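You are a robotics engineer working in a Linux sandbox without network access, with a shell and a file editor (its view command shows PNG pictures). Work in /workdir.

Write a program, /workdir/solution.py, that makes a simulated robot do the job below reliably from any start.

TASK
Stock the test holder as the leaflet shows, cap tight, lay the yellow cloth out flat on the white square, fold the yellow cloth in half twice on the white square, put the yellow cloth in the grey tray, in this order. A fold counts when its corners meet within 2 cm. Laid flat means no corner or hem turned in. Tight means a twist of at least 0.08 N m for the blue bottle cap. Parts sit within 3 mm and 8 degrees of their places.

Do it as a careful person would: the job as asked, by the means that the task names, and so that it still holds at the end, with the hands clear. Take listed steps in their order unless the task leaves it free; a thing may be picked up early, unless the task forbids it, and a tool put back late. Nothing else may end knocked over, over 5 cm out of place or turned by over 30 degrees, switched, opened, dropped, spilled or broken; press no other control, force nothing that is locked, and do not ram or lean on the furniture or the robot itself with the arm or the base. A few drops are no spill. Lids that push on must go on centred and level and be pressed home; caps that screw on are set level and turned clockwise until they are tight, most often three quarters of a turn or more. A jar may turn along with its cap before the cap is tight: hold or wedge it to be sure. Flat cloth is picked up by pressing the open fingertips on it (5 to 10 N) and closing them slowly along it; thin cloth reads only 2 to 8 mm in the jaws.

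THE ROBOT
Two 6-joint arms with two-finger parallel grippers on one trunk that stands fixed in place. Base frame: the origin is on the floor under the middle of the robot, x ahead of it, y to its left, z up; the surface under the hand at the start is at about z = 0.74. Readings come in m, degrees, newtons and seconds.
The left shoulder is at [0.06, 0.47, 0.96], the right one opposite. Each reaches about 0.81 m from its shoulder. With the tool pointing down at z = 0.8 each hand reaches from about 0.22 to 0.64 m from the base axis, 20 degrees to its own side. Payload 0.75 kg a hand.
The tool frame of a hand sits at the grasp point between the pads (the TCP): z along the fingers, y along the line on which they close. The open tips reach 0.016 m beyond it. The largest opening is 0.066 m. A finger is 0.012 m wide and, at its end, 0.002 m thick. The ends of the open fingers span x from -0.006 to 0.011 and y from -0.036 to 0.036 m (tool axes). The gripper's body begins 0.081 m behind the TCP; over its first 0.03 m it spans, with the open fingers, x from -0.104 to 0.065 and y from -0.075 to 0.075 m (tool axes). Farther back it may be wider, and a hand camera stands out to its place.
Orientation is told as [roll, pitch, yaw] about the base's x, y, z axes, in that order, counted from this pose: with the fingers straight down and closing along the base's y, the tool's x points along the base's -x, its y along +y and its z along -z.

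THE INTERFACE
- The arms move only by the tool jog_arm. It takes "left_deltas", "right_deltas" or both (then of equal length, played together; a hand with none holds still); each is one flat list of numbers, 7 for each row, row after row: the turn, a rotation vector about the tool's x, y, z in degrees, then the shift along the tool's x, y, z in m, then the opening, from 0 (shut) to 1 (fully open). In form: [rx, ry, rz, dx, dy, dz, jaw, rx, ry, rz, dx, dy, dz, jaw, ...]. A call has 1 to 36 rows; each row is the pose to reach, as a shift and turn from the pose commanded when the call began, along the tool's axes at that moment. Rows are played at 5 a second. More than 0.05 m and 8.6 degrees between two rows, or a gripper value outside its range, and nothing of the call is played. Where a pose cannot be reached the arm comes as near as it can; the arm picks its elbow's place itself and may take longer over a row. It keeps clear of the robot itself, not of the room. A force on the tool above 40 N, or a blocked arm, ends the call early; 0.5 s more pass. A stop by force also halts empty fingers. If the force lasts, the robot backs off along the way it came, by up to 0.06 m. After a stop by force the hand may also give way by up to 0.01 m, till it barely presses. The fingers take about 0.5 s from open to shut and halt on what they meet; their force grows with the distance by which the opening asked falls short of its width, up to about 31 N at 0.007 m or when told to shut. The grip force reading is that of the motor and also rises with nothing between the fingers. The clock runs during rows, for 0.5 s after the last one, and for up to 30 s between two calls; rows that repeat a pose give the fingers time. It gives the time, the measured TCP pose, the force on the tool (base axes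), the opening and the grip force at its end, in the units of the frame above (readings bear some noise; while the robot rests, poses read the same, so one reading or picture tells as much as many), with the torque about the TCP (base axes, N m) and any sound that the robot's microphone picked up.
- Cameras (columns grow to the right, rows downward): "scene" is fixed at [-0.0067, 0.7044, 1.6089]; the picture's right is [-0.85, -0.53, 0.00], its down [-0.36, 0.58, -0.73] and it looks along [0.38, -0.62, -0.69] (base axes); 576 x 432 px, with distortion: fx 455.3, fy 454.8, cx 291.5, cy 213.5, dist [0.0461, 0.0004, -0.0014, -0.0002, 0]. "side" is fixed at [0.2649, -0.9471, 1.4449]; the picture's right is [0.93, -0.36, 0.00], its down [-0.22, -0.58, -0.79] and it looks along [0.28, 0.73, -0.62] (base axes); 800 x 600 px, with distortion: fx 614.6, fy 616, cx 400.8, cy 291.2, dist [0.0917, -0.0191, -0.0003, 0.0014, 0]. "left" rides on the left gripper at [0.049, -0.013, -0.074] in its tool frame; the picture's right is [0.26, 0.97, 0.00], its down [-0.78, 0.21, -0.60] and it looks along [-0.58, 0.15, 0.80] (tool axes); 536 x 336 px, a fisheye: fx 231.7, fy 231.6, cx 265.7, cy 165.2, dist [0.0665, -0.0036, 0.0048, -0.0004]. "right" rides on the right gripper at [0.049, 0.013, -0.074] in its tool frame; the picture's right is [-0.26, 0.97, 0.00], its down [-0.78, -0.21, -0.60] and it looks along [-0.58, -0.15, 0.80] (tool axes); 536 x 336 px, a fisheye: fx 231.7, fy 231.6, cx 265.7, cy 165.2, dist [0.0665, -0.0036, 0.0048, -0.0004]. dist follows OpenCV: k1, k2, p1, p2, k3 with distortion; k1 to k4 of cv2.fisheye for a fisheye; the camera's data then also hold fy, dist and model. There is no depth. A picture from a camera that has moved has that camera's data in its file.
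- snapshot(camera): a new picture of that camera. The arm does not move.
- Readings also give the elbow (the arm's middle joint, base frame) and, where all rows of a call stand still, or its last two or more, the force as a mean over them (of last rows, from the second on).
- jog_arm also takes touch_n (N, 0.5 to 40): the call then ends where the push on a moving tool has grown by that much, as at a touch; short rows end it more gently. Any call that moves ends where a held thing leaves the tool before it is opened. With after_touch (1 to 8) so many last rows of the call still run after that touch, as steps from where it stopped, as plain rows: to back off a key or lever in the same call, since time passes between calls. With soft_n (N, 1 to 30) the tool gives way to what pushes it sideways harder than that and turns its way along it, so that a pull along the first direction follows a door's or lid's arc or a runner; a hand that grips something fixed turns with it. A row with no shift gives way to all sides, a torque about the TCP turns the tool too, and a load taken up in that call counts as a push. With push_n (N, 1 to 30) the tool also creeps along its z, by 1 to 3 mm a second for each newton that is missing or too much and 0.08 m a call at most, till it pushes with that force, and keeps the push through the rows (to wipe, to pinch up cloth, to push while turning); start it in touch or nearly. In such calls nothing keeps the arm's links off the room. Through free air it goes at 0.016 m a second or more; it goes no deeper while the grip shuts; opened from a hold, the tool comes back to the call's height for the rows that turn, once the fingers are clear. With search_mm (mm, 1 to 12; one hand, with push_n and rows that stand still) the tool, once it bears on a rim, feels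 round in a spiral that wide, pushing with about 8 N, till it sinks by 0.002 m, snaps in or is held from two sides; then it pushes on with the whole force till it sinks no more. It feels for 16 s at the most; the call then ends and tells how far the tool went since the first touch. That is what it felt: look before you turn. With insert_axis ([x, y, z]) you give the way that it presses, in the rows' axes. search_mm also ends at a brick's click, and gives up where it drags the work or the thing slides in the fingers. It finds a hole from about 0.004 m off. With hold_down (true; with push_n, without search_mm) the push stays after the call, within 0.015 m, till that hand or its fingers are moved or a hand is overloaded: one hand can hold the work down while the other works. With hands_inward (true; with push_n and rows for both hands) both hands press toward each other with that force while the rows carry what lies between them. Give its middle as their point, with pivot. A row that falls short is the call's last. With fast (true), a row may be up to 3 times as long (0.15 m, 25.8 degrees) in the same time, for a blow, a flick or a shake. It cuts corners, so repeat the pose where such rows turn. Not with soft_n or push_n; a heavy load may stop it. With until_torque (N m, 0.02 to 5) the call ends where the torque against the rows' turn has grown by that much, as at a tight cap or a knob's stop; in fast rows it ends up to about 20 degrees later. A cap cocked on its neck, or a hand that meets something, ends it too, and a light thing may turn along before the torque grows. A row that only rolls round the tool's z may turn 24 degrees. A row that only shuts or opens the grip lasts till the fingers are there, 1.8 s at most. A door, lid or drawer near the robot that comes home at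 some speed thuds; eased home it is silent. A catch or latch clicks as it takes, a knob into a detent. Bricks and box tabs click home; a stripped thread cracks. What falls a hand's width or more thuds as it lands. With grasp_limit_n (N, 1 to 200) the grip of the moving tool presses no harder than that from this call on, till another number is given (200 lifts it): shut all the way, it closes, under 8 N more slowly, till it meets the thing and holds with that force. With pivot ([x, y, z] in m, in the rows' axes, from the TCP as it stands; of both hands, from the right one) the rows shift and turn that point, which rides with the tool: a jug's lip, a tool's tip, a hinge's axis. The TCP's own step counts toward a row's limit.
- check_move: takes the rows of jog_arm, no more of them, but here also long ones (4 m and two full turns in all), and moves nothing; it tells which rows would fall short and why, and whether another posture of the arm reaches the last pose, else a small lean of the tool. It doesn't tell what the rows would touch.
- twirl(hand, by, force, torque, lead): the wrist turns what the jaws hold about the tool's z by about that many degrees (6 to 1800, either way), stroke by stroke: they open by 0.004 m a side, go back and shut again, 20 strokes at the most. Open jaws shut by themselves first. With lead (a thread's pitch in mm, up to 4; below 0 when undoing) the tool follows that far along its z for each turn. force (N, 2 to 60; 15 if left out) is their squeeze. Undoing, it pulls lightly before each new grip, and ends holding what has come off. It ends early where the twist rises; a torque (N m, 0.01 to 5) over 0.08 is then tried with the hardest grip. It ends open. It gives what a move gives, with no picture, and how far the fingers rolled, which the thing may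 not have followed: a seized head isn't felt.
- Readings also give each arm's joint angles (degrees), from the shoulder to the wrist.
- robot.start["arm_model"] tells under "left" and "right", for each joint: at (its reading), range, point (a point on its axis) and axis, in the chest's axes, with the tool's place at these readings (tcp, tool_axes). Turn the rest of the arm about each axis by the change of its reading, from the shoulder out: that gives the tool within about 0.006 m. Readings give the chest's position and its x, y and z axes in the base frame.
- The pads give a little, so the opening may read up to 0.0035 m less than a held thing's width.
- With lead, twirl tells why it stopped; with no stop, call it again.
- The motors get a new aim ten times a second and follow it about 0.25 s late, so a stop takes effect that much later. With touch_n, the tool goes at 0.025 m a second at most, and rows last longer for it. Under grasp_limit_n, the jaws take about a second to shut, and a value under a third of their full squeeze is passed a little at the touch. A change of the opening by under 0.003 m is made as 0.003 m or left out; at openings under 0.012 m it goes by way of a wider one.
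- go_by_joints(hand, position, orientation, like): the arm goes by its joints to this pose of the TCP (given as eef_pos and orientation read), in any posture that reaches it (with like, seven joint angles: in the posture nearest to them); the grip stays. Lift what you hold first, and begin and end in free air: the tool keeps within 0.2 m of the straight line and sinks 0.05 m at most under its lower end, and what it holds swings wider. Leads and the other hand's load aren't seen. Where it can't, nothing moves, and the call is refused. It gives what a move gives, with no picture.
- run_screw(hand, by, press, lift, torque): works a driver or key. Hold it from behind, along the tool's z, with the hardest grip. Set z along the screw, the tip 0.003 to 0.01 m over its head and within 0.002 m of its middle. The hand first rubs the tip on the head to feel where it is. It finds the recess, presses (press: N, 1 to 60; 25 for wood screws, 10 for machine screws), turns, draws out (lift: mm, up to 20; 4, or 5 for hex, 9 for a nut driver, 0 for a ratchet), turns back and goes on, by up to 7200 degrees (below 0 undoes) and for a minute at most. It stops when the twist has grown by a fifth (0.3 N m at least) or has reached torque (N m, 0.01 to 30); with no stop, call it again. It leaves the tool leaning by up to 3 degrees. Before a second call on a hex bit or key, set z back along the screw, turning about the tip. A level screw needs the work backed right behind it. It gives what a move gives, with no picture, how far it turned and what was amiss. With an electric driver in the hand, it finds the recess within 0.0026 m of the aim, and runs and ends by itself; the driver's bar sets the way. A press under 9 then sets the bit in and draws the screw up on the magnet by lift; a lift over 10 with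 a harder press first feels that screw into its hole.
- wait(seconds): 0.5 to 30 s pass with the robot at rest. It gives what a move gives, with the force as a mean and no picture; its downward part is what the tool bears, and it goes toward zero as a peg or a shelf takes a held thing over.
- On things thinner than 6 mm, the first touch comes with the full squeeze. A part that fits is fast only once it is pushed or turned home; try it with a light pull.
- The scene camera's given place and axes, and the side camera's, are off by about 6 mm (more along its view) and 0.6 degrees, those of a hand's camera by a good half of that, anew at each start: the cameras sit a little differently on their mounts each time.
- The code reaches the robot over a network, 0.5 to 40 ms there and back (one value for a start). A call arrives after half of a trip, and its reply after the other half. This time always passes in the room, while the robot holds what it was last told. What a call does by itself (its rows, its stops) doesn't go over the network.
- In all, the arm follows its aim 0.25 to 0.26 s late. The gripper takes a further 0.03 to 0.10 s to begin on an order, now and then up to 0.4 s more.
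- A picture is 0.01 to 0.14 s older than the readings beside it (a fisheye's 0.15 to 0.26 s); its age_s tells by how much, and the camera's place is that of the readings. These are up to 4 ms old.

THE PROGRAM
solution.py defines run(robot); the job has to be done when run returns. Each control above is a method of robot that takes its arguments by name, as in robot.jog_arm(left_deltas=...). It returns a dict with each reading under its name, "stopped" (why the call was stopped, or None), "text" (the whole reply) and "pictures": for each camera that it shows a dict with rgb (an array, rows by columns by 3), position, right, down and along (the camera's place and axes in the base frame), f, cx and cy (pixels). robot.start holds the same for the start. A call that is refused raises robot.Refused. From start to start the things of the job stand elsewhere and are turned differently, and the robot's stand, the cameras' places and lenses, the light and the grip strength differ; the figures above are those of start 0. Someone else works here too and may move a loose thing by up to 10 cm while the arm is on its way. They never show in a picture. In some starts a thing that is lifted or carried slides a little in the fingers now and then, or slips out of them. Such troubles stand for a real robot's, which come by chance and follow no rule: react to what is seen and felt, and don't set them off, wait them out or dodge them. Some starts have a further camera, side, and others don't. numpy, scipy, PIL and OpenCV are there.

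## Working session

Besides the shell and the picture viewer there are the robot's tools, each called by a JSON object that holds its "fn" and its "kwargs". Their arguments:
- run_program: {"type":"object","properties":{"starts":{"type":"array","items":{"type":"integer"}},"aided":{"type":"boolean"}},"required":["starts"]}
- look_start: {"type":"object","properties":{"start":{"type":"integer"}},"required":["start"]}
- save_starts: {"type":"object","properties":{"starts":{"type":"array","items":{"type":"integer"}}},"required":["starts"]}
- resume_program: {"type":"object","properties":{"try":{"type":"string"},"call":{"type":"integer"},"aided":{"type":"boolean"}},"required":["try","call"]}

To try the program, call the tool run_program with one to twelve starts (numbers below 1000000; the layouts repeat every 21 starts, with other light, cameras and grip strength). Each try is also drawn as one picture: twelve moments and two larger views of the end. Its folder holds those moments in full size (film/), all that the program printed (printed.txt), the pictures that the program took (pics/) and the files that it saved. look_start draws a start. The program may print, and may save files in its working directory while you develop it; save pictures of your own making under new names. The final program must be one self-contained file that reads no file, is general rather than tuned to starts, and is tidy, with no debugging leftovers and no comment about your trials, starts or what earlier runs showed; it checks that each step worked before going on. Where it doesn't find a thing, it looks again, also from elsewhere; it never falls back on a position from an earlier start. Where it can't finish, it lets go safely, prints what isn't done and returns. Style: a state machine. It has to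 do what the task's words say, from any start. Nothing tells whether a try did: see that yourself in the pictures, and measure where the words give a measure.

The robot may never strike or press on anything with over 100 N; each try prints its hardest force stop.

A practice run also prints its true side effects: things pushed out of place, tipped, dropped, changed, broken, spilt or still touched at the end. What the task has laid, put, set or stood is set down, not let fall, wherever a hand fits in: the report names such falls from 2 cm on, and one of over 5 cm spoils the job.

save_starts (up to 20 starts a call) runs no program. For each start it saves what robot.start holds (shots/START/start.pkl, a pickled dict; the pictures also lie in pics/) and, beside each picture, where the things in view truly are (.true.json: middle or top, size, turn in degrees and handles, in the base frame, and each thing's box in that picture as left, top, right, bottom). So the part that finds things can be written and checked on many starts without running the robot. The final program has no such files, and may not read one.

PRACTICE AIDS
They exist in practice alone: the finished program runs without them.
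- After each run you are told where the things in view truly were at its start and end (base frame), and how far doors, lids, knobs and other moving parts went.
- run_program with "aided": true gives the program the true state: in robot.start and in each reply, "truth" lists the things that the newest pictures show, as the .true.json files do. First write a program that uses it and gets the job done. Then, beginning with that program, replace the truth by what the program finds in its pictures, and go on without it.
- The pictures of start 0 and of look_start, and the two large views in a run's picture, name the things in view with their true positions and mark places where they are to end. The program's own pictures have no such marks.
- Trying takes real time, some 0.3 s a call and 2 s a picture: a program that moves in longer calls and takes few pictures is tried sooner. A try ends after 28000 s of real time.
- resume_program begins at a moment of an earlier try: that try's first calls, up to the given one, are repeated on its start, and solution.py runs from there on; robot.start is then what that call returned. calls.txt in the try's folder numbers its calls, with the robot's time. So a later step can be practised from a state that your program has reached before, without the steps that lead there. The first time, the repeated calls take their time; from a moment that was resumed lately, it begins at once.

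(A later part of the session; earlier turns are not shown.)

```bash
cd /workdir && cat src/j_job.py && cat exp/dbg.py exp/w0.py exp/w2.py exp/x2.py && cat tools/build.py
```

```text
# ---------------------------------------------------------------- the job

class Job:
    """The state machine. Each state does one step, checks it, and gives the state that follows.

    survey -> choose_part -> pick_up -> (drag | set_down | seat | put_cap_on -> tighten_cap) -> check_part -> choose_part ...
    -> inspect_cloth -> (spread | fold | fold_again | stow) -> inspect_cloth ... -> check_holder -> finish

    A fault in any state leads to recover, and from there to a new look at the bench or at the cloth.
    """

    MOST_SURVEYS, MOST_CLOTH_LOOKS = 12, 40
    SURVEY_SHIFTS = np.array([[0.0, 0.0, 0.0], [-0.02, 0.04, 0.01], [0.01, -0.04, 0.02]])

    def __init__(self, robot):
        self.place = Workplace(robot)
        self.hands = Hands(self.place)
        self.goal = self.carry = self.spreading = self.outline = self.cloth_at = None
        self.cap_tight = self.stowed = False
        self.folds = -1
        self.surveys = self.misses = self.cloth_looks = 0

    def run(self):
        state = self.survey
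        while state:
            note(state=state)
            try:
                state = state()
            except Exception as fault:
                print(f"{state.__name__.replace('_', ' ')}: {fault}")
                note(fault=fault)
                state = self.recover

    def open_goals(self):
        return [goal for goal in self.place.goals if goal not in self.place.seated or goal.shape is CAP and not self.cap_tight]

    @property
    def stocked(self):
        return bool(self.place.goals) and not self.open_goals()

    # ---- the holder

    def survey(self):
        place = self.place
        if self.surveys == self.MOST_SURVEYS:
            return self.finish
        self.surveys += 1
        views = place.look_round(self.SURVEY_SHIFTS[(self.surveys - 1) % len(self.SURVEY_SHIFTS)])
        if not place.calibrated:
            place.calibrate(views)
        place.find_fixtures(views)
        place.take_stock(views)
        self.cap_tight &= place.goals[1] in place.seated
        self.spreading = self.spreading or Spreading(self.hands)
        if place.heap.any():
            self.cloth_at = np.median(BENCH_GRID.xy[place.heap > 0], axis=0)
        note(survey=self)
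        return self.choose_part

    def choose_part(self):
        """Plan the next carry for the first part of the leaflet that is not yet in its place."""
        place = self.place
        if self.stocked:
            return self.inspect_cloth
        self.goal = goal = self.open_goals()[0]
        if goal in place.seated:
            place.seated.remove(goal)
            place.loose.append(Body(CAP, goal.at(0.002)))
        parts = sorted((part for part in place.loose if part.shape is goal.shape), key=lambda part: norm(part.middle - goal.foot))
        for roomy, part in itertools.product((True, False), parts):
            with contextlib.suppress(Failed):
                self.carry = Carry(place, Planner(place, part, goal, roomy).next_transfer())
                note(carry=self.carry)
                return self.pick_up
        self.misses += 1
        print(f"the {goal.shape.name} is " + ("out of reach" if parts else "not to be seen"))
        return self.survey if self.misses % 2 else self.uncover

    def uncover(self):
        """Lift the cloth aside, for a part may lie under it or too near it."""
        place, outline = self.place, self.hands.find(self.cloth_spots(), 0.003)
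        spots = [self.spreading.home + [x, y] for x in (-0.07, 0.0) for y in (-0.1, -0.05, 0.0, 0.05, 0.1)]
        things = [outline.centre, place.tray.origin[:2]] + [part.middle[:2] for part in place.loose]
        self.cloth_at = max(spots, key=lambda spot: norm(np.array(things) - spot).min())
        Lift.plan(self.hands, outline, self.cloth_at).run()
        return self.survey

    def pick_up(self):
        transfer = self.carry.transfer
        self.carry.pick_up()
        self.misses = 0
        if self.carry.way_nearer() is not None:
            return self.drag
        if transfer.target is not self.goal:
            return self.set_down
        if self.goal.shape is not CAP:
            return self.seat
        return self.tighten_cap if norm(transfer.part.foot - self.goal.foot) < 0.003 else self.put_cap_on

    def drag(self):
        self.carry.drag(self.carry.way_nearer())
        return self.survey

    def set_down(self):
        self.carry.set_down()
        return self.choose_part

    def seat(self):
        self.carry.seat()
        return self.check_part

    def put_cap_on(self):
        self.carry.set_on_bottle()
        return self.tighten_cap

    def tighten_cap(self):
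        self.carry.held = None
        self.cap_tight = Capping(self.place, self.carry.arm).tighten()
        self.carry.let_go()
        return self.check_part

    def check_part(self):
        if not self.place.sits([self.place.look(self.carry.arm)], self.goal):
            raise Moved(f"the {self.goal.shape.name} is not seen in its place")
        self.place.seated.append(self.goal)
        if self.goal.shape is CAP and not self.cap_tight:
            raise Failed("the cap is not tight yet")
        return self.choose_part

    # ---- the cloth

    def cloth_spots(self):
        square, tray = self.place.square.origin[:2], self.place.tray.origin[:2]
        return [spot for spot in (self.cloth_at, (square + tray) / 2, square, tray) if spot is not None]

    def inspect_cloth(self):
        place = self.place
        if self.cloth_looks == self.MOST_CLOTH_LOOKS:
            return self.finish
        self.cloth_looks += 1
        place.heap[:] = 0.0
        self.outline = outline = self.hands.find(self.cloth_spots(), 0.003 + 0.002 * max(self.folds, 0))
        self.cloth_at = outline.centre
        note(outline=outline, job=self)
        return self.judge_cloth

    def judge_cloth(self):
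        """Each fold counts only if the stage before it was seen on the square."""
        place, folds, hems = self.place, self.outline.folds(self.spreading.lenient), self.hands.point(self.outline.border)
        on_square = np.abs(place.square.own(hems)[:, :2]).max() < Square.HALF + (0.012 if folds else 0.007)
        if self.folds == 2 and self.outline.is_quarter():
            self.stowed = np.abs(place.tray.own(hems)[:, :2]).max() < Tray.HALF + 0.006
            return self.check_holder if self.stowed else self.stow
        self.stowed = False
        if folds is not None and folds <= self.folds + 1 and on_square:
            self.folds = folds
            return (self.fold, self.fold_again, self.stow)[folds]
        self.folds = -1
        return self.spread

    def spread(self):
        self.cloth_at = self.spreading.step(self.outline)
        return self.inspect_cloth

    def fold(self):
        return self.follow(lambda: FirstFold.plan(self.hands, self.outline))

    def fold_again(self):
        return self.follow(lambda: SecondFold.plan(self.hands, self.outline))

    def stow(self):
        self.place.find_tray()
        return self.follow(lambda: Stow.plan(self.hands, self.outline))

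    def follow(self, plan):
        """Run a course with the cloth; where there is none from how it lies, it is laid out anew."""
        try:
            course = plan()
        except NoWay as fault:
            print(fault)
            self.folds = -1
            return self.spread
        note(course=course)
        course.run()
        self.cloth_at = course.middle
        return self.inspect_cloth

    # ---- the end

    def check_holder(self):
        place = self.place
        views = place.look_at(place.holder.origin)
        place.seated = [goal for goal in place.goals if place.sits(views, goal)]
        return self.finish if self.stocked else self.survey

    def put_down(self):
        if self.carry and self.carry.held:
                self.carry.put_back()
            self.carry.held = None
        for arm in self.place.arms:
                self.place.free(arm)

    def recover(self):
        self.put_down()
        return self.inspect_cloth if self.stocked else self.survey

    def finish(self):
        self.put_down()
            self.place.park_both()
        steps = {"stock the test holder": self.place.goals and len(self.place.seated) == len(self.place.goals),
                 "tighten the cap": self.cap_tight, "lay the cloth out flat": self.folds >= 0,
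                 "fold the cloth twice": self.folds == 2, "put the cloth in the tray": self.stowed}
        left = [step for step, done in steps.items() if not done]
        print("Not done: " + ", ".join(left) if left else "The job is done.")


def run(robot):
    Job(robot).run()


# ---- dev harness
import pickle, traceback, os, re, sys, time
np.set_printoptions(precision=3,suppress=True,linewidth=190,legacy='1.25') if int(np.__version__.split('.')[0])>1 else np.set_printoptions(precision=3,suppress=True,linewidth=190)
class Rec:
    def __init__(s,robot):
        s._r=robot; s.start=robot.start; s.Refused=robot.Refused; s.log=[]; s.tag=''; s.things={}; s.t=0; s.see(robot.start)
    def see(s,r):
        s.t=r.get('t',s.t)
        if r.get('truth') and r.get('pictures'): s.truth=r['truth']
    def __getattr__(s,name):
        if name=='truth': return None
        f=getattr(s._r,name)
        def call(**kw):
            if time.time()-D.t0>60*D.limit: print('TIME LIMIT'); raise KeyboardInterrupt
            try: r=f(**kw)
            except s.Refused as e:
                s.log.append((name,kw,{'refused':str(e)},s.tag)); raise
            q=dict(r); q['pictures']={c:{k:(cv2.imencode('.png',v)[1] if k=='rgb' else v) for k,v in p.items()} for c,p in r.get('pictures',{}).items()}
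            if name!='snapshot' and not q['pictures']: q.pop('truth',None)
            s.see(r); s.log.append((name,kw,q,s.tag)); return r
        return call
    def save(s): pickle.dump((s.start,s.log),open('log.pkl','wb'))
D=type('D',(),dict(t0=time.time(),limit=7,rb=None,views=[],shots=[],job=None,states=[]))
def thing(name):
    r=[t for t in D.rb.truth or [] if t['name']==name]
    return r[0] if r else None
def mm(x): return (np.array(x)*1e3).round().astype(int).tolist()
def cloth_truth():
    c=thing('yellow cloth')
    if not c: return None
    C=np.array(c['own_corners']); d=sorted(norm(C[i]-C[j]) for i in range(4) for j in range(i)); e=sorted(norm((C[i]-C[j])[:2]) for i in range(4) for j in range(i))
    return 'open',c['lies_open'],'top',mm(c['top_z']-.74),'d3',mm(d),'dxy',mm(e),'z',mm(C[:,2]-.74)
def snapshot_job(job):
    """all that is needed to go on from here in a resumed run"""
    W=job.place; b=lambda x:(x.shape.name,x.foot,x.axis)
    return dict(x=W.estimate.x,cov=W.estimate.cov,bench=W.bench,clutter=W.clutter.astype(np.float16),heap=W.heap.astype(np.float16),bare=W.bare,fix=[(k.origin,k.axes) for k in (W.holder,W.tray,W.square)],
        loose=[b(x) for x in W.loose],seated=[W.goals.index(g) for g in W.seated],jaws=[a.jaw for a in W.arms],touches=[list(a.touches) for a in W.arms],commands=[(a.command,a.astray) for a in W.arms],tried=list(job.spreading.tried),sp={k:v for k,v in job.spreading.__dict__.items() if isinstance(v,(int,bool,str))},
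        job={k:getattr(job,k) for k in ('cap_tight','stowed','folds','surveys','misses','cloth_looks','cloth_at')})
def restore(job,c):
    W=job.place; W.estimate.x,W.estimate.cov=c['x'],c['cov']; W.calibrated=True
    for a in W.arms: a.offsets=W.estimate[a.hand+' joints']
    for a,t in zip(W.arms,c.get('touches',[[],[]])): a.touches=list(t)
    W.bench,W.clutter,W.heap,W.bare=c['bench'],c['clutter'].astype(float),c['heap'].astype(float),c['bare']
    W.holder,W.tray,W.square=[k(*v) for k,v in zip((Holder,Tray,Square),c['fix'])]
    W.loose=[Body({s.name:s for s in GRIP_HEIGHT}[n],f_,a_) for n,f_,a_ in c['loose']]
    W.goals=W.holder.stock(); W.seated=[W.goals[k] for k in c['seated']]
    job.__dict__.update(c['job']); job.spreading=Spreading(job.hands); job.spreading.tried=list(c['tried']); job.spreading.__dict__.update(c.get('sp',{}))
def note(*a,views=None,state=None,fault=None,survey=None,carry=None,course=None,outline=None,job=None,snap=None):
    rb=D.rb
    if a: print('     ',*a)
    if views: D.views=views
    if state:
        rb.tag=state.__name__; J=state.__self__
        if rb.tag in ('choose_part','inspect_cloth','survey') and J.spreading:
            D.states.append((len(rb.log)+D.base,round(rb.t,1),rb.tag,snapshot_job(J)))
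    if fault: print('FAULT',len(rb.log)+D.base,[(a.hand[0],a.stopped[:70]) for a in D.job.place.arms if a.stopped]); (isinstance(fault,Failed) or traceback.print_exc(file=sys.stdout))
    if fault and not isinstance(fault,Failed): raise KeyboardInterrupt
    if survey:
        W=survey.place; print(len(rb.log)+D.base,rb.t,'SURVEY bench',round(W.bench,4),'sq',mm(W.square.origin[:2]),'aim',mm(survey.spreading.aim),'tray',mm(W.tray.origin[:2]),'seated',len(W.seated),' '.join(f"{b.shape.name}{mm(b.middle)}{round(angle_between(b.axis,UP)) or ''}" for b in W.loose).replace(', ',','))
    if carry:
        T=carry.transfer; print(len(rb.log)+D.base,rb.t,T.part.shape.name,T.arm.hand,mm(T.part.middle),'direct' if T.target is D.job.goal else mm(T.target.middle),'lean',[round(angle_between(x[1][:,2],-UP)) for x in (T.pick,T.place)],'askew',round(abs(90-angle_between(T.part.axis,T.pick[1][:,1]))))
    if course:
        C=course; print('  ',type(C).__name__,round(C.cost,1),[(p.arm.hand[0],mm(p.spot),round(wrap(p.heading))) for p in C.pinches],'turn',round(C.turn),'way',getattr(C,'way',''))
        if D.shots: D.shots[-1]['marks']+=[(p.spot,p.heading) for p in C.pinches]
    if snap: t=rb.tag; rb.tag='snap'; rb.snapshot(camera=snap.hand); rb.tag=t
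    if outline:
        O=outline; a=O.axis_near(0); W=job.place
        print(len(rb.log)+D.base,rb.t,'CLOTH',O.folds(False),round(O.share,2),'' if O.whole else 'PART',mm(O.centre),round(a),mm(O.widths(a)),mm(O.widths(a+90)),'gaps',mm(O.gaps),'sq',mm(np.abs(W.square.own(at_height(O.box,0))[:,:2]).max()),'tray',mm(np.abs(W.tray.own(at_height(O.box,0))[:,:2]).max()),'\n    true',*cloth_truth() or '')
        g=CLOTH_GRID; tot=np.zeros(g.shape+(3,)); w=np.zeros(g.shape)
        for v in D.views:
            seen,rgb=g.look(v,W.bench+.003); k=(0.3/norm(at_height(g.xy[seen],.74)-v.t))**8; tot[seen]+=rgb*k[:,None]; w[seen]+=k
        D.shots.append(dict(im=np.clip(tot/(w[...,None]+1e-9),0,255).astype(np.uint8),border=O.border,centre=O.centre,area=O.share,true=thing('yellow cloth'),call=len(rb.log)+D.base,marks=[],mask=O.mask))
    if state and os.path.exists('/workdir/exp/stop.txt'):
        try: stop=eval(open('/workdir/exp/stop.txt').read() or 'False',dict(globals(),J=state.__self__,S=state.__name__,t=rb.t))
        except Exception: stop=False
        if stop: print('STOPPED'); raise KeyboardInterrupt
def run(robot):
    sys.stdout=open('out.txt','w',buffering=1); D.rb=rb=Rec(robot); D.base=0; st=int(re.search(r'start(\d+)',os.getcwd()).group(1))
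    try:
        if robot.start['t']>1:
            import glob
            for f in sorted(glob.glob(f'/workdir/runs/*_start{st}/states.pkl'),reverse=True):
                start,S=pickle.load(open(f,'rb')); m=[x for x in S if abs(x[1]-robot.start['t'])<0.06]
                if m: break
            D.base,_,name,c=m[0]; rb.start=start; D.job=job=Job(rb); restore(job,c); r=rb.wait(seconds=0.5)
            for a,j,(cmd,astray) in zip(job.place.arms,c['jaws'],c['commands']): a.read(r); a.jaw,a.command,a.astray=j,cmd,astray
            print('RESUMED',f,name); first=getattr(job,name); survey=job.survey
            def once():
                del job.survey
                if "EXP" not in globals(): return first
                try: return EXP(job)
                except Exception: traceback.print_exc(file=sys.stdout)
            once.__self__=job; job.survey=once
        else: D.job=job=Job(rb)
        job.run()
    except BaseException: traceback.print_exc(file=sys.stdout,limit=0 if isinstance(sys.exc_info()[1],KeyboardInterrupt) else None)
    finally:
        print('END',len(rb.log)+D.base,rb.t); rb.save(); pickle.dump(D.shots,open('shots.pkl','wb')); pickle.dump((dict(rb.start),D.states),open('states.pkl','wb'))

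# ---- watching the cloth
ST=int(re.search(r'start(\d+)',os.getcwd()).group(1)) if 'start' in os.getcwd() else 0; T0=time.time()
def minutes(): return (time.time()-T0)/60
def rel(label,arms,origin):
    rb=D.rb; t=rb.tag; rb.tag='snap '+label
    for a in arms: rb.snapshot(camera=a.hand)
    rb.tag=t; c=thing('yellow cloth')
    if not c: print('    ',label,'no truth'); return
    C=np.array(c['own_corners']); f=lambda X:str(mm([*(X[:2]-origin),X[2]-.74])).replace(' ','')
    print('    @',label,len(rb.log)+D.base,*[f'{a.opening*1e3:.1f}' for a in arms],'top',mm(c['top_z']-.74),*[f(x) for x in C],'max',mm(max(norm(x-y) for x in C for y in C)))
def after(cls,name,label,before=None):
    old=getattr(cls,name)
    def new(self,*a,**k):
        if before: before(self,*a)
        r=old(self,*a,**k); l=label(self,*a)
        if l: rel(l,[p.arm for p in self.pinches],np.mean([D.job.hands.tip(p.arm)[:2] for p in self.pinches],0))
        return r
    setattr(cls,name,new)
D.limit=12
Stow.ALL_LAYERS=0.001
def _follow(self,st,width,step,rest=0):
    arms=[p.arm for p in self.pinches]; O=np.zeros(2)
    if st is self.rise:
        Course.follow(self,st[:1],width,step); rel('low',arms,self.here); Course.follow(self,st[1:],width,step,rest); rel('hang',arms,st[-1][0])
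    else: Course.follow(self,st,width,step,rest); rel('down' if st is self.fall else 'back',arms,st[-1][0])
FirstFold.follow=SecondFold.follow=_follow
def tagged(cls,name):
    old=getattr(cls,name)
    def new(self,*a):
        t=D.rb.tag; D.rb.tag='snap edge'; r=old(self,*a); D.rb.tag=t; return r
    setattr(cls,name,new)
tagged(Pinch,'move_to_edge'); tagged(EdgePinch,'move_to_edge')
def _sf(self,st,w,step):
    for part in (st[:1],st[1:8],st[8:11],st[11:13],st[13:]): Course.follow(self,part,w,step); rel('carry',[self.pinches[0].arm],part[-1][0])
Stow.follow=_sf
def _stop(self): print('SPREAD'); return None
_stop.__name__='spread'; Job.spread=_stop
def _check(self): print('STOWED',minutes()); return None
_check.__name__='check_holder'; Job.check_holder=_check
def _choose(self): return self.inspect_cloth
_choose.__name__='choose_part'; Job.choose_part=_choose; Job.stocked=property(lambda s:bool(s.place.goals))

# ---- batch experiment
ST=int(re.search(r'start(\d+)',os.getcwd()).group(1)) if 'start' in os.getcwd() else 0; T0=time.time()
CLOTH_ONLY={38:'6n',41:'9n',59:'9s',62:'6s',89:'9n',47:'6n',68:'6s',26:'9s',80:'9n',83:'6n'}; VAR={**CLOTH_ONLY,29:'9n',22:'6n'}.get(ST,'6n')
Stroke.RISE=int(VAR[0])/1e3; Flip.SHORT={'n':0,'s':0.015}[VAR[1]]
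def minutes(): return (time.time()-T0)/60
if ST in CLOTH_ONLY:
    def _choose(self):
        W=self.place; W.loose=[b for b in W.loose if b.middle[1]<-0.17 or b.middle[0]>0.66]; return self.inspect_cloth
    _choose.__name__='choose_part'; Job.choose_part=_choose; Job.stocked=property(lambda s:bool(s.place.goals))
def _check(self):
    print('STOWED',round(minutes(),1)); O=self.outline; h=O.axis_near(-90); ref.update(o=O.centre+flat(h)*O.reach(O.centre,h),w=flat(h))
    for aside in (0,0.03):
        try: Stroke.plan(self.hands,ref['o']+flat(h+90)*aside,h).run()
        except NoWay: print('no tray stroke')
    self.inspect_cloth(); return None
_check.__name__='check_holder'; Job.check_holder=_check
ref=dict(o=np.zeros(2),w=flat(0))
def rel(label,arms):
    origin,way=ref['o'],ref['w']; rb=D.rb; t=rb.tag; rb.tag='snap '+label
    for a in arms[::-1]: rb.snapshot(camera=a.hand)
    rb.tag=t; c=thing('yellow cloth'); a=arms[0]; H=D.job.hands
    if not c: print('    ',label,'no truth'); return
    C=np.array(c['own_corners']); n=np.array([-way[1],way[0]]); f=lambda X:mm([(X[:2]-origin)@way,(X[:2]-origin)@n,X[2]-.74])
    print('    ',label,len(rb.log),'top',mm(c['top_z']-.74),'corners',*[f(x) for x in C],'max',mm(max(norm(x-y) for x in C for y in C)))
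def after(cls,name,label,arm,before=None):
    old=getattr(cls,name)
    def new(self,*a):
        if before: before(self,*a)
        r=old(self,*a)
        if label(self,*a): rel(label(self,*a),[arm(self)])
        return r
    setattr(cls,name,new)
first=lambda s:s.pinches[0].arm
def _f(s): print('   VAR',VAR,round(minutes(),1),'length',mm(D.job.overlap.length)); ref.update(o=D.job.overlap.end,w=flat(D.job.overlap.along))
after(Flip,'run',lambda s:'released',first,_f)
after(Stroke,'run',lambda s:'stroke '+s.arm.hand[0]+str(round(wrap(heading_of(-s.inward)))),lambda s:s.arm)
after(Slide,'run',lambda s:D.job.overlap and 'nudged '+str(mm([(s.end-s.here)@ref['w'],(s.end-s.here)@[-ref['w'][1],ref['w'][0]]])),first)
after(Stow,'follow',lambda s,st,*a:'carried' if st is s.carry else 'rise' if st[0] is s.rise[1] else None,first)
after(Stow,'run',lambda s:'left',first,lambda s:ref.update(o=s.hands.place.tray.origin[:2],w=flat(-90)))
"""build.py: lib.py only; build.py dev [files]: solution.py with the harness; build.py final: the clean program"""
import sys,glob,re
txt=''.join(open(p).read() for p in sorted(glob.glob('/workdir/src/[a-y]_*.py')))
open('/workdir/lib.py','w').write(txt+'\n\ndef note(*a,**k):\n    if a and VERBOSE: print("   ",*a)\nVERBOSE=False\n')
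if len(sys.argv)>1:
    if sys.argv[1]=='final': txt=re.sub(r'^ *note\(.*\n','',txt,flags=re.M)
    else: txt+=''.join(open(a).read() for a in ['/workdir/exp/dbg.py']+sys.argv[2:])
    compile(txt,'solution.py','exec')
    open('/workdir/solution.py','w').write(txt)
```

```bash
cd /workdir && sed -n 286,630p src/i_cloth.py
```

```text
            nearest = int(np.argmin([norm(p - arm.pose[0]) for p, _ in way]))
            note("lead stopped", arm.stopped, [(a.opening, a.squeeze) for a in ways])
            ways = {arm: way[nearest:] for arm, way in ways.items()}

    def shift(self, poses, vector, **options):
        self.lead({arm: [(p + vector, R)] for arm, (p, R) in poses.items()}, **options)

    def close_on(self, poses, pushes):
        """Come down on the cloth and close the fingers slowly. `pushes` gives an arm's commands for some openings."""
        self.shift(poses, UP * 0.014, step=0.015)
        rows = {arm: arm.commands_for([arm.joints_for(p + UP * 0.003, R, margin=-9.0)] * 3) + pushes(arm, [arm.opening]) * 3
                for arm, (p, R) in poses.items()}
        while True:
            count = 1 + int(max(arm.opening for arm in poses) / 0.004)
            if play({arm: rows.pop(arm, []) + pushes(arm, np.r_[np.linspace(arm.opening, 0.0, count)[1:], 0.0]) for arm in poses}, 0.0, count):
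                return
            note("closing stopped", [(arm.stopped, arm.opening) for arm in poses])
            for arm in poses:
                arm.check_stop()
                arm.jaw = arm.opening / arm.MAX_OPENING

    def nip(self, poses, opening):
        """Press the open fingertips on the cloth, close them along it and lift them a little."""
        self.close_on(poses, lambda arm, openings: [arm.command_to_push(arm.joints_for(*poses[arm], margin=-9.0), -UP * self.PUSH)] * len(openings))
        heights = {arm: self.tip(arm)[2] - abs(R[2, 0]) * self.TIP_WIDTH / 2 - self.place.bench for arm, (_, R) in poses.items()}
        self.shift(poses, UP * 0.012, step=0.006, rest=2)
        for arm, height in heights.items():
            if arm.opening < self.SINGLE:
                arm.touches.append(np.clip(height - 0.002, -0.012, 0.004))
        note("took", opening, [(arm.hand[0], arm.opening) for arm in poses])

    def scrape(self, pinches):
        """Take the cloth by its edge, and lift it a little."""
        of = {pinch.arm: pinch for pinch in pinches}
        self.close_on({arm: pinch.pose for arm, pinch in of.items()},
                      lambda arm, openings: [of[arm].push_at(opening, of[arm].DRAG * (opening < arm.opening)) for opening in openings])
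        note("shut", *[(self.tip(arm) - self.point(pinch.spot)) * 1e3 for arm, pinch in of.items()])
        self.shift({arm: pinch.shut for arm, pinch in of.items()}, UP * 0.012, step=0.006, rest=2)
        note("scraped", [(arm.hand[0], arm.opening) for arm in of])

    def take(self, pinches, retry):
        self.hover({pinch.arm: pinch.pose for pinch in pinches}, self.OPENING)
        self.grasp(pinches, retry)

    def grasp(self, pinches, retry):
        """Pinch the cloth up with each hand; one that comes up empty may try again with a wider span."""
        poses = {pinch.arm: pinch.pose for pinch in pinches}
        self.nip(poses, self.OPENING)
        for pinch in pinches if retry else ():
            arm, (p, R) = pinch.arm, pinch.pose
            if arm.opening < self.THINNEST and arm.joints_for(p + pinch.inward * 0.01, R) is not None:
                arm.move([(p + UP * 0.03, R)])
                arm.grip(self.OPENING + 0.012)
                self.nip({arm: (p + pinch.inward * 0.01, R)}, self.OPENING + 0.012)
        if min(arm.opening for arm in poses) < self.THINNEST:
            self.open_out(poses)
            raise Moved("the fingers did not get hold of the cloth")

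    def open_out(self, poses):
        """Open the fingertips lightly pressed down, which flattens what they pinched."""
        self.shift(poses, UP * -0.006, step=0.005)
        self.shift(poses, UP * -0.006, rest=6, opening=self.OPENING + 0.003)
        self.lead({arm: [(p + UP * height, R) for height in (0.015, 0.06)] for arm, (p, R) in poses.items()}, step=0.02)

    def stretch(self):
        """Draw the hands apart until the cloth between them is taut. Gives their distance."""
        left, right = arms = self.place.arms
        poses, span = [arm.pose for arm in arms], self.tip(left) - self.tip(right)
        for more in np.arange(0.016, 0.33 - norm(span), 0.016):
            self.lead({arm: [(p + unit(span) * more * share, R)] for arm, (p, R), share in zip(arms, poses, (0.5, -0.5))})
            short = norm(span) + more - norm(self.tip(left) - self.tip(right))
            if short > 0.011 or min(left.opening, right.opening) < self.THINNEST:
                break
        note("stretch", round(norm(span), 3), round(norm(self.tip(left) - self.tip(right)), 3), left.opening, right.opening)
        return norm(self.tip(left) - self.tip(right))

    def look(self, centre, z=0.003):
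        """The cloth's outline, seen from both sides if it can be."""
        place, views, stands = self.place, [], {}
        for arm in place.arms:
            side = np.sign(arm.chain.shoulder[1])
            way = np.array([centre[0] - 0.08, centre[1] + 0.19 * side, 0.0]) - at_height(arm.chain.shoulder, 0.0)
            if norm(way) < 0.66:
                stands[arm] = at_height(arm.chain.shoulder + unit(way) * np.clip(norm(way), 0.28, 0.52), place.bench + 0.28)
            else:
                place.park(arm)
        for lean in (8, 32):
            self.approach({arm: (p, tool_axes(heading_of(centre - p[:2]) - 12 * np.sign(arm.chain.shoulder[1]), lean))
                           for arm, p in stands.items()}, Arm.MAX_OPENING)
            views += [place.look(arm) for arm in stands]
        note(views=views)
        return Outline(views, place.bench + z)

    def find(self, spots, z):
        """The cloth's whole outline, looked for at one place after another."""
        for spot in spots:
            with contextlib.suppress(Moved):
                outline = self.look(spot, z)
                return outline if outline.whole else self.look(outline.centre, z)
        raise Moved("the cloth is not to be seen")


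class Course:
    """A way to take the cloth with one hand or two, carry it, and lay it down so that it trails behind them.

    A station is the point between the hands, its height, and the share of the turn that they have made.
    """

    OPENING = Hands.OPENING

    def __init__(self, hands, pinches, turn):
        self.hands, self.pinches, self.turn = hands, pinches, turn
        self.here = np.mean([pinch.spot for pinch in pinches], 0)
        self.width = 2 * norm(pinches[0].spot - self.here)
        self.cost = sum(pinch.cost for pinch in pinches) + abs(turn) / 100

    def is_level(self, pinch, height, share):
        return height < 0.035

    def ways(self, stations, width):
        """Each hand's poses at some stations, and the cost of the worst of them."""
        hands, ways, worst = self.hands, {pinch.arm: [] for pinch in self.pinches}, 0.0
        for (xy, height, share), pinch in itertools.product(stations, self.pinches):
            aside = about("z", self.turn * share) @ at_height(unit(pinch.spot - self.here), 0.0) * width / 2
            cost, pose = hands.pose(pinch.arm, hands.point(xy, height) + aside, pinch.heading + self.turn * share,
                                    self.is_level(pinch, height, share), pinch.least_lean)
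            if pose is None:
                return None, np.inf
            ways[pinch.arm].append(pose)
            worst = max(worst, cost)
        return ways, worst

    def works(self, ways, starts):
        """Whether the hands can go through their poses, clear of things and of each other."""
        if not ways or min(self.hands.place.clearance(way, self.OPENING, cloth=False).min() for way in ways.values()) < 0.002:
            return False
        counts = np.max([arm.rows_needed(way, 0.05, starts[arm]) for arm, way in ways.items()], axis=0)
        paths = [arm.path_through(way, counts, starts[arm]) for arm, way in ways.items()]
        if any(path is None for path in paths):
            return False
        return len(ways) == 1 or min(Arm.gap_to(*ways, *pair) for pair in zip(*paths)) > 0.01

    def rate(self, stations, width=None):
        """Add the cost of going through some stations; it is endless where that cannot be done."""
        ways, cost = self.ways([(self.here, 0.001, 0.0)] + stations, width or self.width) if self.cost < np.inf else (None, 0)
        self.cost += cost if self.works(ways, {pinch.arm: pinch.pose for pinch in self.pinches}) else np.inf

    def follow(self, stations, width, step, rest=0):
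        self.hands.lead(self.ways(stations, width)[0], step=step, rest=rest)
        note(*["slipped"] * int(min(pinch.arm.opening for pinch in self.pinches) < self.hands.THINNEST))

    def poses_at(self, station, width):
        return {arm: way[0] for arm, way in self.ways([station], width)[0].items()}

    @staticmethod
    def best(courses, what, most=4):
        """The cheapest of the first few courses that can be run."""
        usable = list(itertools.islice((course for course in courses if course.cost < np.inf), most))
        if not usable:
            raise NoWay(f"the hands find no way to {what}")
        return min(usable, key=lambda course: course.cost)


class Draw(Course):
    """Draws the cloth by its edge along a heading to a point. The strip beyond the fingers hangs down, so they
    stay above it and land with a step back: then it is not turned under."""

    BACK_STEP = 0.025

    def landing(self, edge, heading):
        self.way = flat(heading)
        self.touch = edge - self.way * self.hands.OPENING / 2
        return [(self.touch + self.way * self.BACK_STEP, 0.03, 1.0), (self.touch, 0.003, 1.0)]

    def let_go(self, width):
        self.hands.open_out(self.poses_at((self.touch, 0.0, 1.0), width))


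class Tow(Draw):
    """Draws the cloth over the bench by one tip, which also pulls it out to its length."""

    def __init__(self, hands, pinch, end):
        heading = heading_of(end - pinch.spot)
        super().__init__(hands, [pinch], np.clip(wrap(heading + 180 - heading_of(pinch.inward)), -45, 45))
        self.middle = end - flat(heading) * 0.14
        landing = self.landing(end, heading)
        run = self.touch - self.here
        self.stations = [(self.here, 0.04, 0.0), (self.here + 0.45 * run, np.clip(norm(run) / 2, 0.04, 0.1), 0.5)] + landing
        self.rate(self.stations)

    @classmethod
    def plan(cls, hands, outline, goal, tried):
        way, options = unit(goal - outline.centre), []
        for arm, tip in itertools.product(hands.place.arms, outline.tips):
            end = goal + way * 0.15
            end = end - flat(arm.heading_to(end)) * max(arm.distance_to(end) - 0.66, 0)
            gain = min((tip.point - outline.centre) @ way, 0.1) + 0.5 * (end - goal) @ way
            cost = 0.3 * tip.oddness - gain / 0.02 + 2 * sum(norm(tip.point - xy) < 0.04 for xy in tried)
            if arm.distance_to(tip.point) < 0.74 and (end - tip.point) @ way > 0.06:
                options += [(cost + pinch.cost, pinch, end) for pinch in hands.pinches(arm, outline, tip.point, heading_of(tip.inward) + 90)[:4]]
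        return cls.best((cls(hands, pinch, end) for _, pinch, end in sorted(options, key=lambda option: option[0])), "get at the cloth", 1)

    def run(self):
        self.hands.take(self.pinches, retry=True)
        self.follow(self.stations, 0.0, 0.03)
        self.let_go(0.0)


class Lay(Draw):
    """Lifts the cloth by two tips, stretches it between the hands, and lays it down toward the robot or away from it."""

    HEIGHT, ACROSS = 0.27, 0

    def __init__(self, hands, outline, pinches, home):
        span = pinches[0].spot - pinches[1].spot
        super().__init__(hands, pinches, wrap(90 - heading_of(span)))
        self.away = (outline.centre - self.here) @ flat(-self.turn) < 0
        heading, self.middle = (0, home) if self.away else (180, np.array([hands.place.square.origin[0] - 0.055, home[1]]))
        aloft = home - [0.02, 0.0]
        self.rise = [(self.here, 0.05, 0.0), (0.7 * self.here + 0.3 * aloft, 0.16, 0.3), (aloft, self.HEIGHT - 0.02, 1.0)]
        landing = self.landing(self.middle + flat(heading) * CLOTH_SIDE / 2, heading)
        for run in (0.26, 0.24, 0.23, 0.22, 0.21):
            start = self.touch - self.way * run
            start[0] = np.clip(start[0], 0.26, 0.61)
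            self.fall = [(start, self.HEIGHT, 1.0), (start + self.way * 0.015, 0.205, 1.0)] + landing
            if self.ways(self.fall, max(self.width, 0.2))[0]:
                break
        self.rate(self.rise + self.fall, max(self.width, 0.2))

    @classmethod
    def plan(cls, hands, outline, tips, home):
        options = []
        for ends in (tips, tips[::-1]):
            along = heading_of(ends[0].point - ends[1].point)
            if abs(wrap(90 - along)) < 125:
                options += itertools.product(*(hands.pinches(arm, outline, tip.point, along + cls.ACROSS)[:5] for arm, tip in zip(hands.place.arms, ends)))
        options = [pair for pair in sorted(options, key=lambda pair: pair[0].cost + pair[1].cost)
                   if Arm.gap_to(*hands.place.arms, *(pinch.arm.joints_for(*pinch.pose) for pinch in pair)) > 0.028]
        return cls.best((cls(hands, outline, pair, home) for pair in options[:10]), "lay the cloth down", 1)

    def run(self):
        hands = self.hands
        hands.take(self.pinches, retry=True)
        self.follow(self.rise, self.width, 0.035)
        width = hands.stretch() + 0.002
        if not self.works(self.ways(self.fall, width)[0], {arm: arm.pose for arm in hands.place.arms}):
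            width = max(self.width, 0.2)
        self.follow(self.fall[:-1], width, 0.028)
        self.follow(self.fall[-1:], width, 0.01)
        self.let_go(width)


class Lift(Course):
    """Lifts the heaped cloth clear of everything and sets it down elsewhere."""

    def __init__(self, hands, pinch, middle):
        super().__init__(hands, [pinch], 0.0)
        self.middle, arm = middle, pinch.arm
        over = [xy - flat(arm.heading_to(xy)) * max(arm.distance_to(xy) - 0.6, 0) for xy in (self.here, middle)]
        self.stations = [(self.here, 0.1, 0.0), (over[0], 0.3, 0.0), (over[1], 0.3, 0.0), (middle, 0.04, 0.0)]
        self.rate(self.stations)

    @classmethod
    def plan(cls, hands, outline, middle):
        pinches = [pinch for arm in hands.place.arms for pinch in hands.pinches(arm, outline, outline.centre, arm.heading_to(outline.centre))]
        return cls.best((cls(hands, pinch, middle) for pinch in sorted(pinches, key=lambda pinch: pinch.cost)), "lift the cloth", 1)

    def run(self):
        self.hands.take(self.pinches, retry=False)
        self.follow(self.stations, 0.0, 0.03)
        self.hands.lead(self.ways([(self.middle, 0.1, 0.0)], 0.0)[0], step=0.012, opening=Arm.MAX_OPENING)


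class Slide(Course):
    """Presses the shut fingertips on the cloth and draws it along, or only its upper half if it is folded."""

    INSIDE, PUSH, DRAG, TRAIL = 0.02, 3.5, 3.0, 0.22
    HALF_DIAGONAL = CLOTH_SIDE / np.sqrt(2)

    def __init__(self, hands, pinches, end, turn=0.0, middle=None):
        super().__init__(hands, pinches, turn)
        self.end, self.middle = end, middle
        self.rate([(end, 0.0, 1.0), (end, 0.06, 1.0)])

    @classmethod
    def between(cls, hands, spot, end, *outcome):
        arm = min(hands.place.arms, key=lambda arm: max(arm.distance_to(spot), arm.distance_to(end)))
        for heading in arm.heading_to((spot + end) / 2) + np.array([0, 30, -30]):
            yield cls(hands, [Pinch(hands, arm, spot, heading, spot - end)], end, *outcome)

    @classmethod
    def by_far_hem(cls, hands, outline, aim):
        """Both hands draw the cloth away from the robot, which unrolls a near hem that is turned under."""
        ahead = outline.axis_near(0)
        corners = [outline.corner(ahead + side) for side in (45, -45)]
        spots = [corner - flat(ahead + side) * cls.INSIDE for corner, side in zip(corners, (45, -45))]
        here, turn = np.mean(spots, 0), wrap(90 - heading_of(corners[0] - corners[1]))
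        behind = np.array([cls.HALF_DIAGONAL - cls.INSIDE, 0.0]) / np.sqrt(2)

        def courses():
            for run, share in itertools.product((0.075, 0.06, 0.045), (1.0, 0.5, 0.0)):
                end = np.array([here[0] + run, here[1] + np.clip(aim[1] - here[1], -0.4 * run, 0.4 * run) * share])
                pinches = [Pinch(hands, arm, spot, arm.heading_to(spot + (end - here) / 2), here - end) for arm, spot in zip(hands.place.arms, spots)]
                yield cls(hands, pinches, end, turn, end - behind)

        return cls.best(courses(), "draw the cloth out", 1)

    @classmethod
    def options(cls, tip, outward, aim, least):
        """The slides by a corner, each with a cost for what it leaves to be done. The cloth swings in as a trailer does."""
        spot = tip.point - flat(outward) * cls.INSIDE
        for swerve, run in itertools.product(np.arange(-24, 25, 4), np.arange(least, 0.2, 0.005)):
            turn = swerve - 2 * np.degrees(np.arctan(np.tan(np.radians(swerve / 2)) * np.exp(-run / cls.TRAIL)))
            end, diagonals = spot + run * flat(outward + swerve), np.array([flat(outward + turn + side) for side in (0, 90)])
            middle = end - diagonals[0] * (cls.HALF_DIAGONAL - cls.INSIDE)
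            short, long = np.sort(np.abs(diagonals @ (aim - middle)))
            cost = short / 0.01 + 3 * ramp(long, 0.003, 0.025) + (long + run) / 0.1 + abs(wrap(4 * (outward + turn - 45))) / 12
            yield cost + abs(swerve) / 20, spot, end, turn, middle, middle + cls.HALF_DIAGONAL * np.vstack([diagonals, -diagonals])

    @classmethod
    def by_corner(cls, hands, outline, aim, lies_flat):
        """Bring the open cloth toward an aim; if it is not flat yet, far enough to pull its hems out."""
        place, options = hands.place, []
        for tip in (tip for tip in outline.tips if tip.oddness < 0.8):
            outward = outline.axis_near(heading_of(-tip.inward) - 45) + 45
            options += [(cost + 2 * tip.oddness * (not lies_flat), *rest) for cost, *rest in cls.options(tip, outward, aim, 0.015 if lies_flat else 0.07)]

        def courses():
            for _, spot, end, turn, middle, corners in sorted(options, key=lambda option: option[0]):
                hems = hands.point(np.linspace(corners, np.roll(corners, 1, 0), 8), 0.008)
                if (any(max(arm.distance_to(spot), arm.distance_to(end)) < 0.72 for arm in place.arms)
                        and place.room_at(hems, cloth=False).min() > 0 and place.square.own(hems)[..., 0].min() > -Square.HALF - 0.04):
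                    yield from cls.between(hands, spot, end, turn, middle)

        return cls.best(itertools.islice(courses(), 90), "slide the cloth", 1)

    def run(self):
        hands, inward = self.hands, self.pinches[0].inward
        poses, goals = {pinch.arm: pinch.pose for pinch in self.pinches}, self.poses_at((self.end, 0.0, 1.0), self.width * 1.03)
        hands.hover(poses, 0.004)
        hands.shift(poses, UP * 0.003, step=0.015)
        play({arm: [arm.command_to_push(arm.joints_for(*pose, margin=-9.0), -UP * self.PUSH)] for arm, pose in poses.items()})
        note("pressed", *[(hands.tip(pinch.arm) - hands.point(pinch.spot)) * 1e3 for pinch in self.pinches])
        aims = dict(goals)
        for _ in range(4):
```

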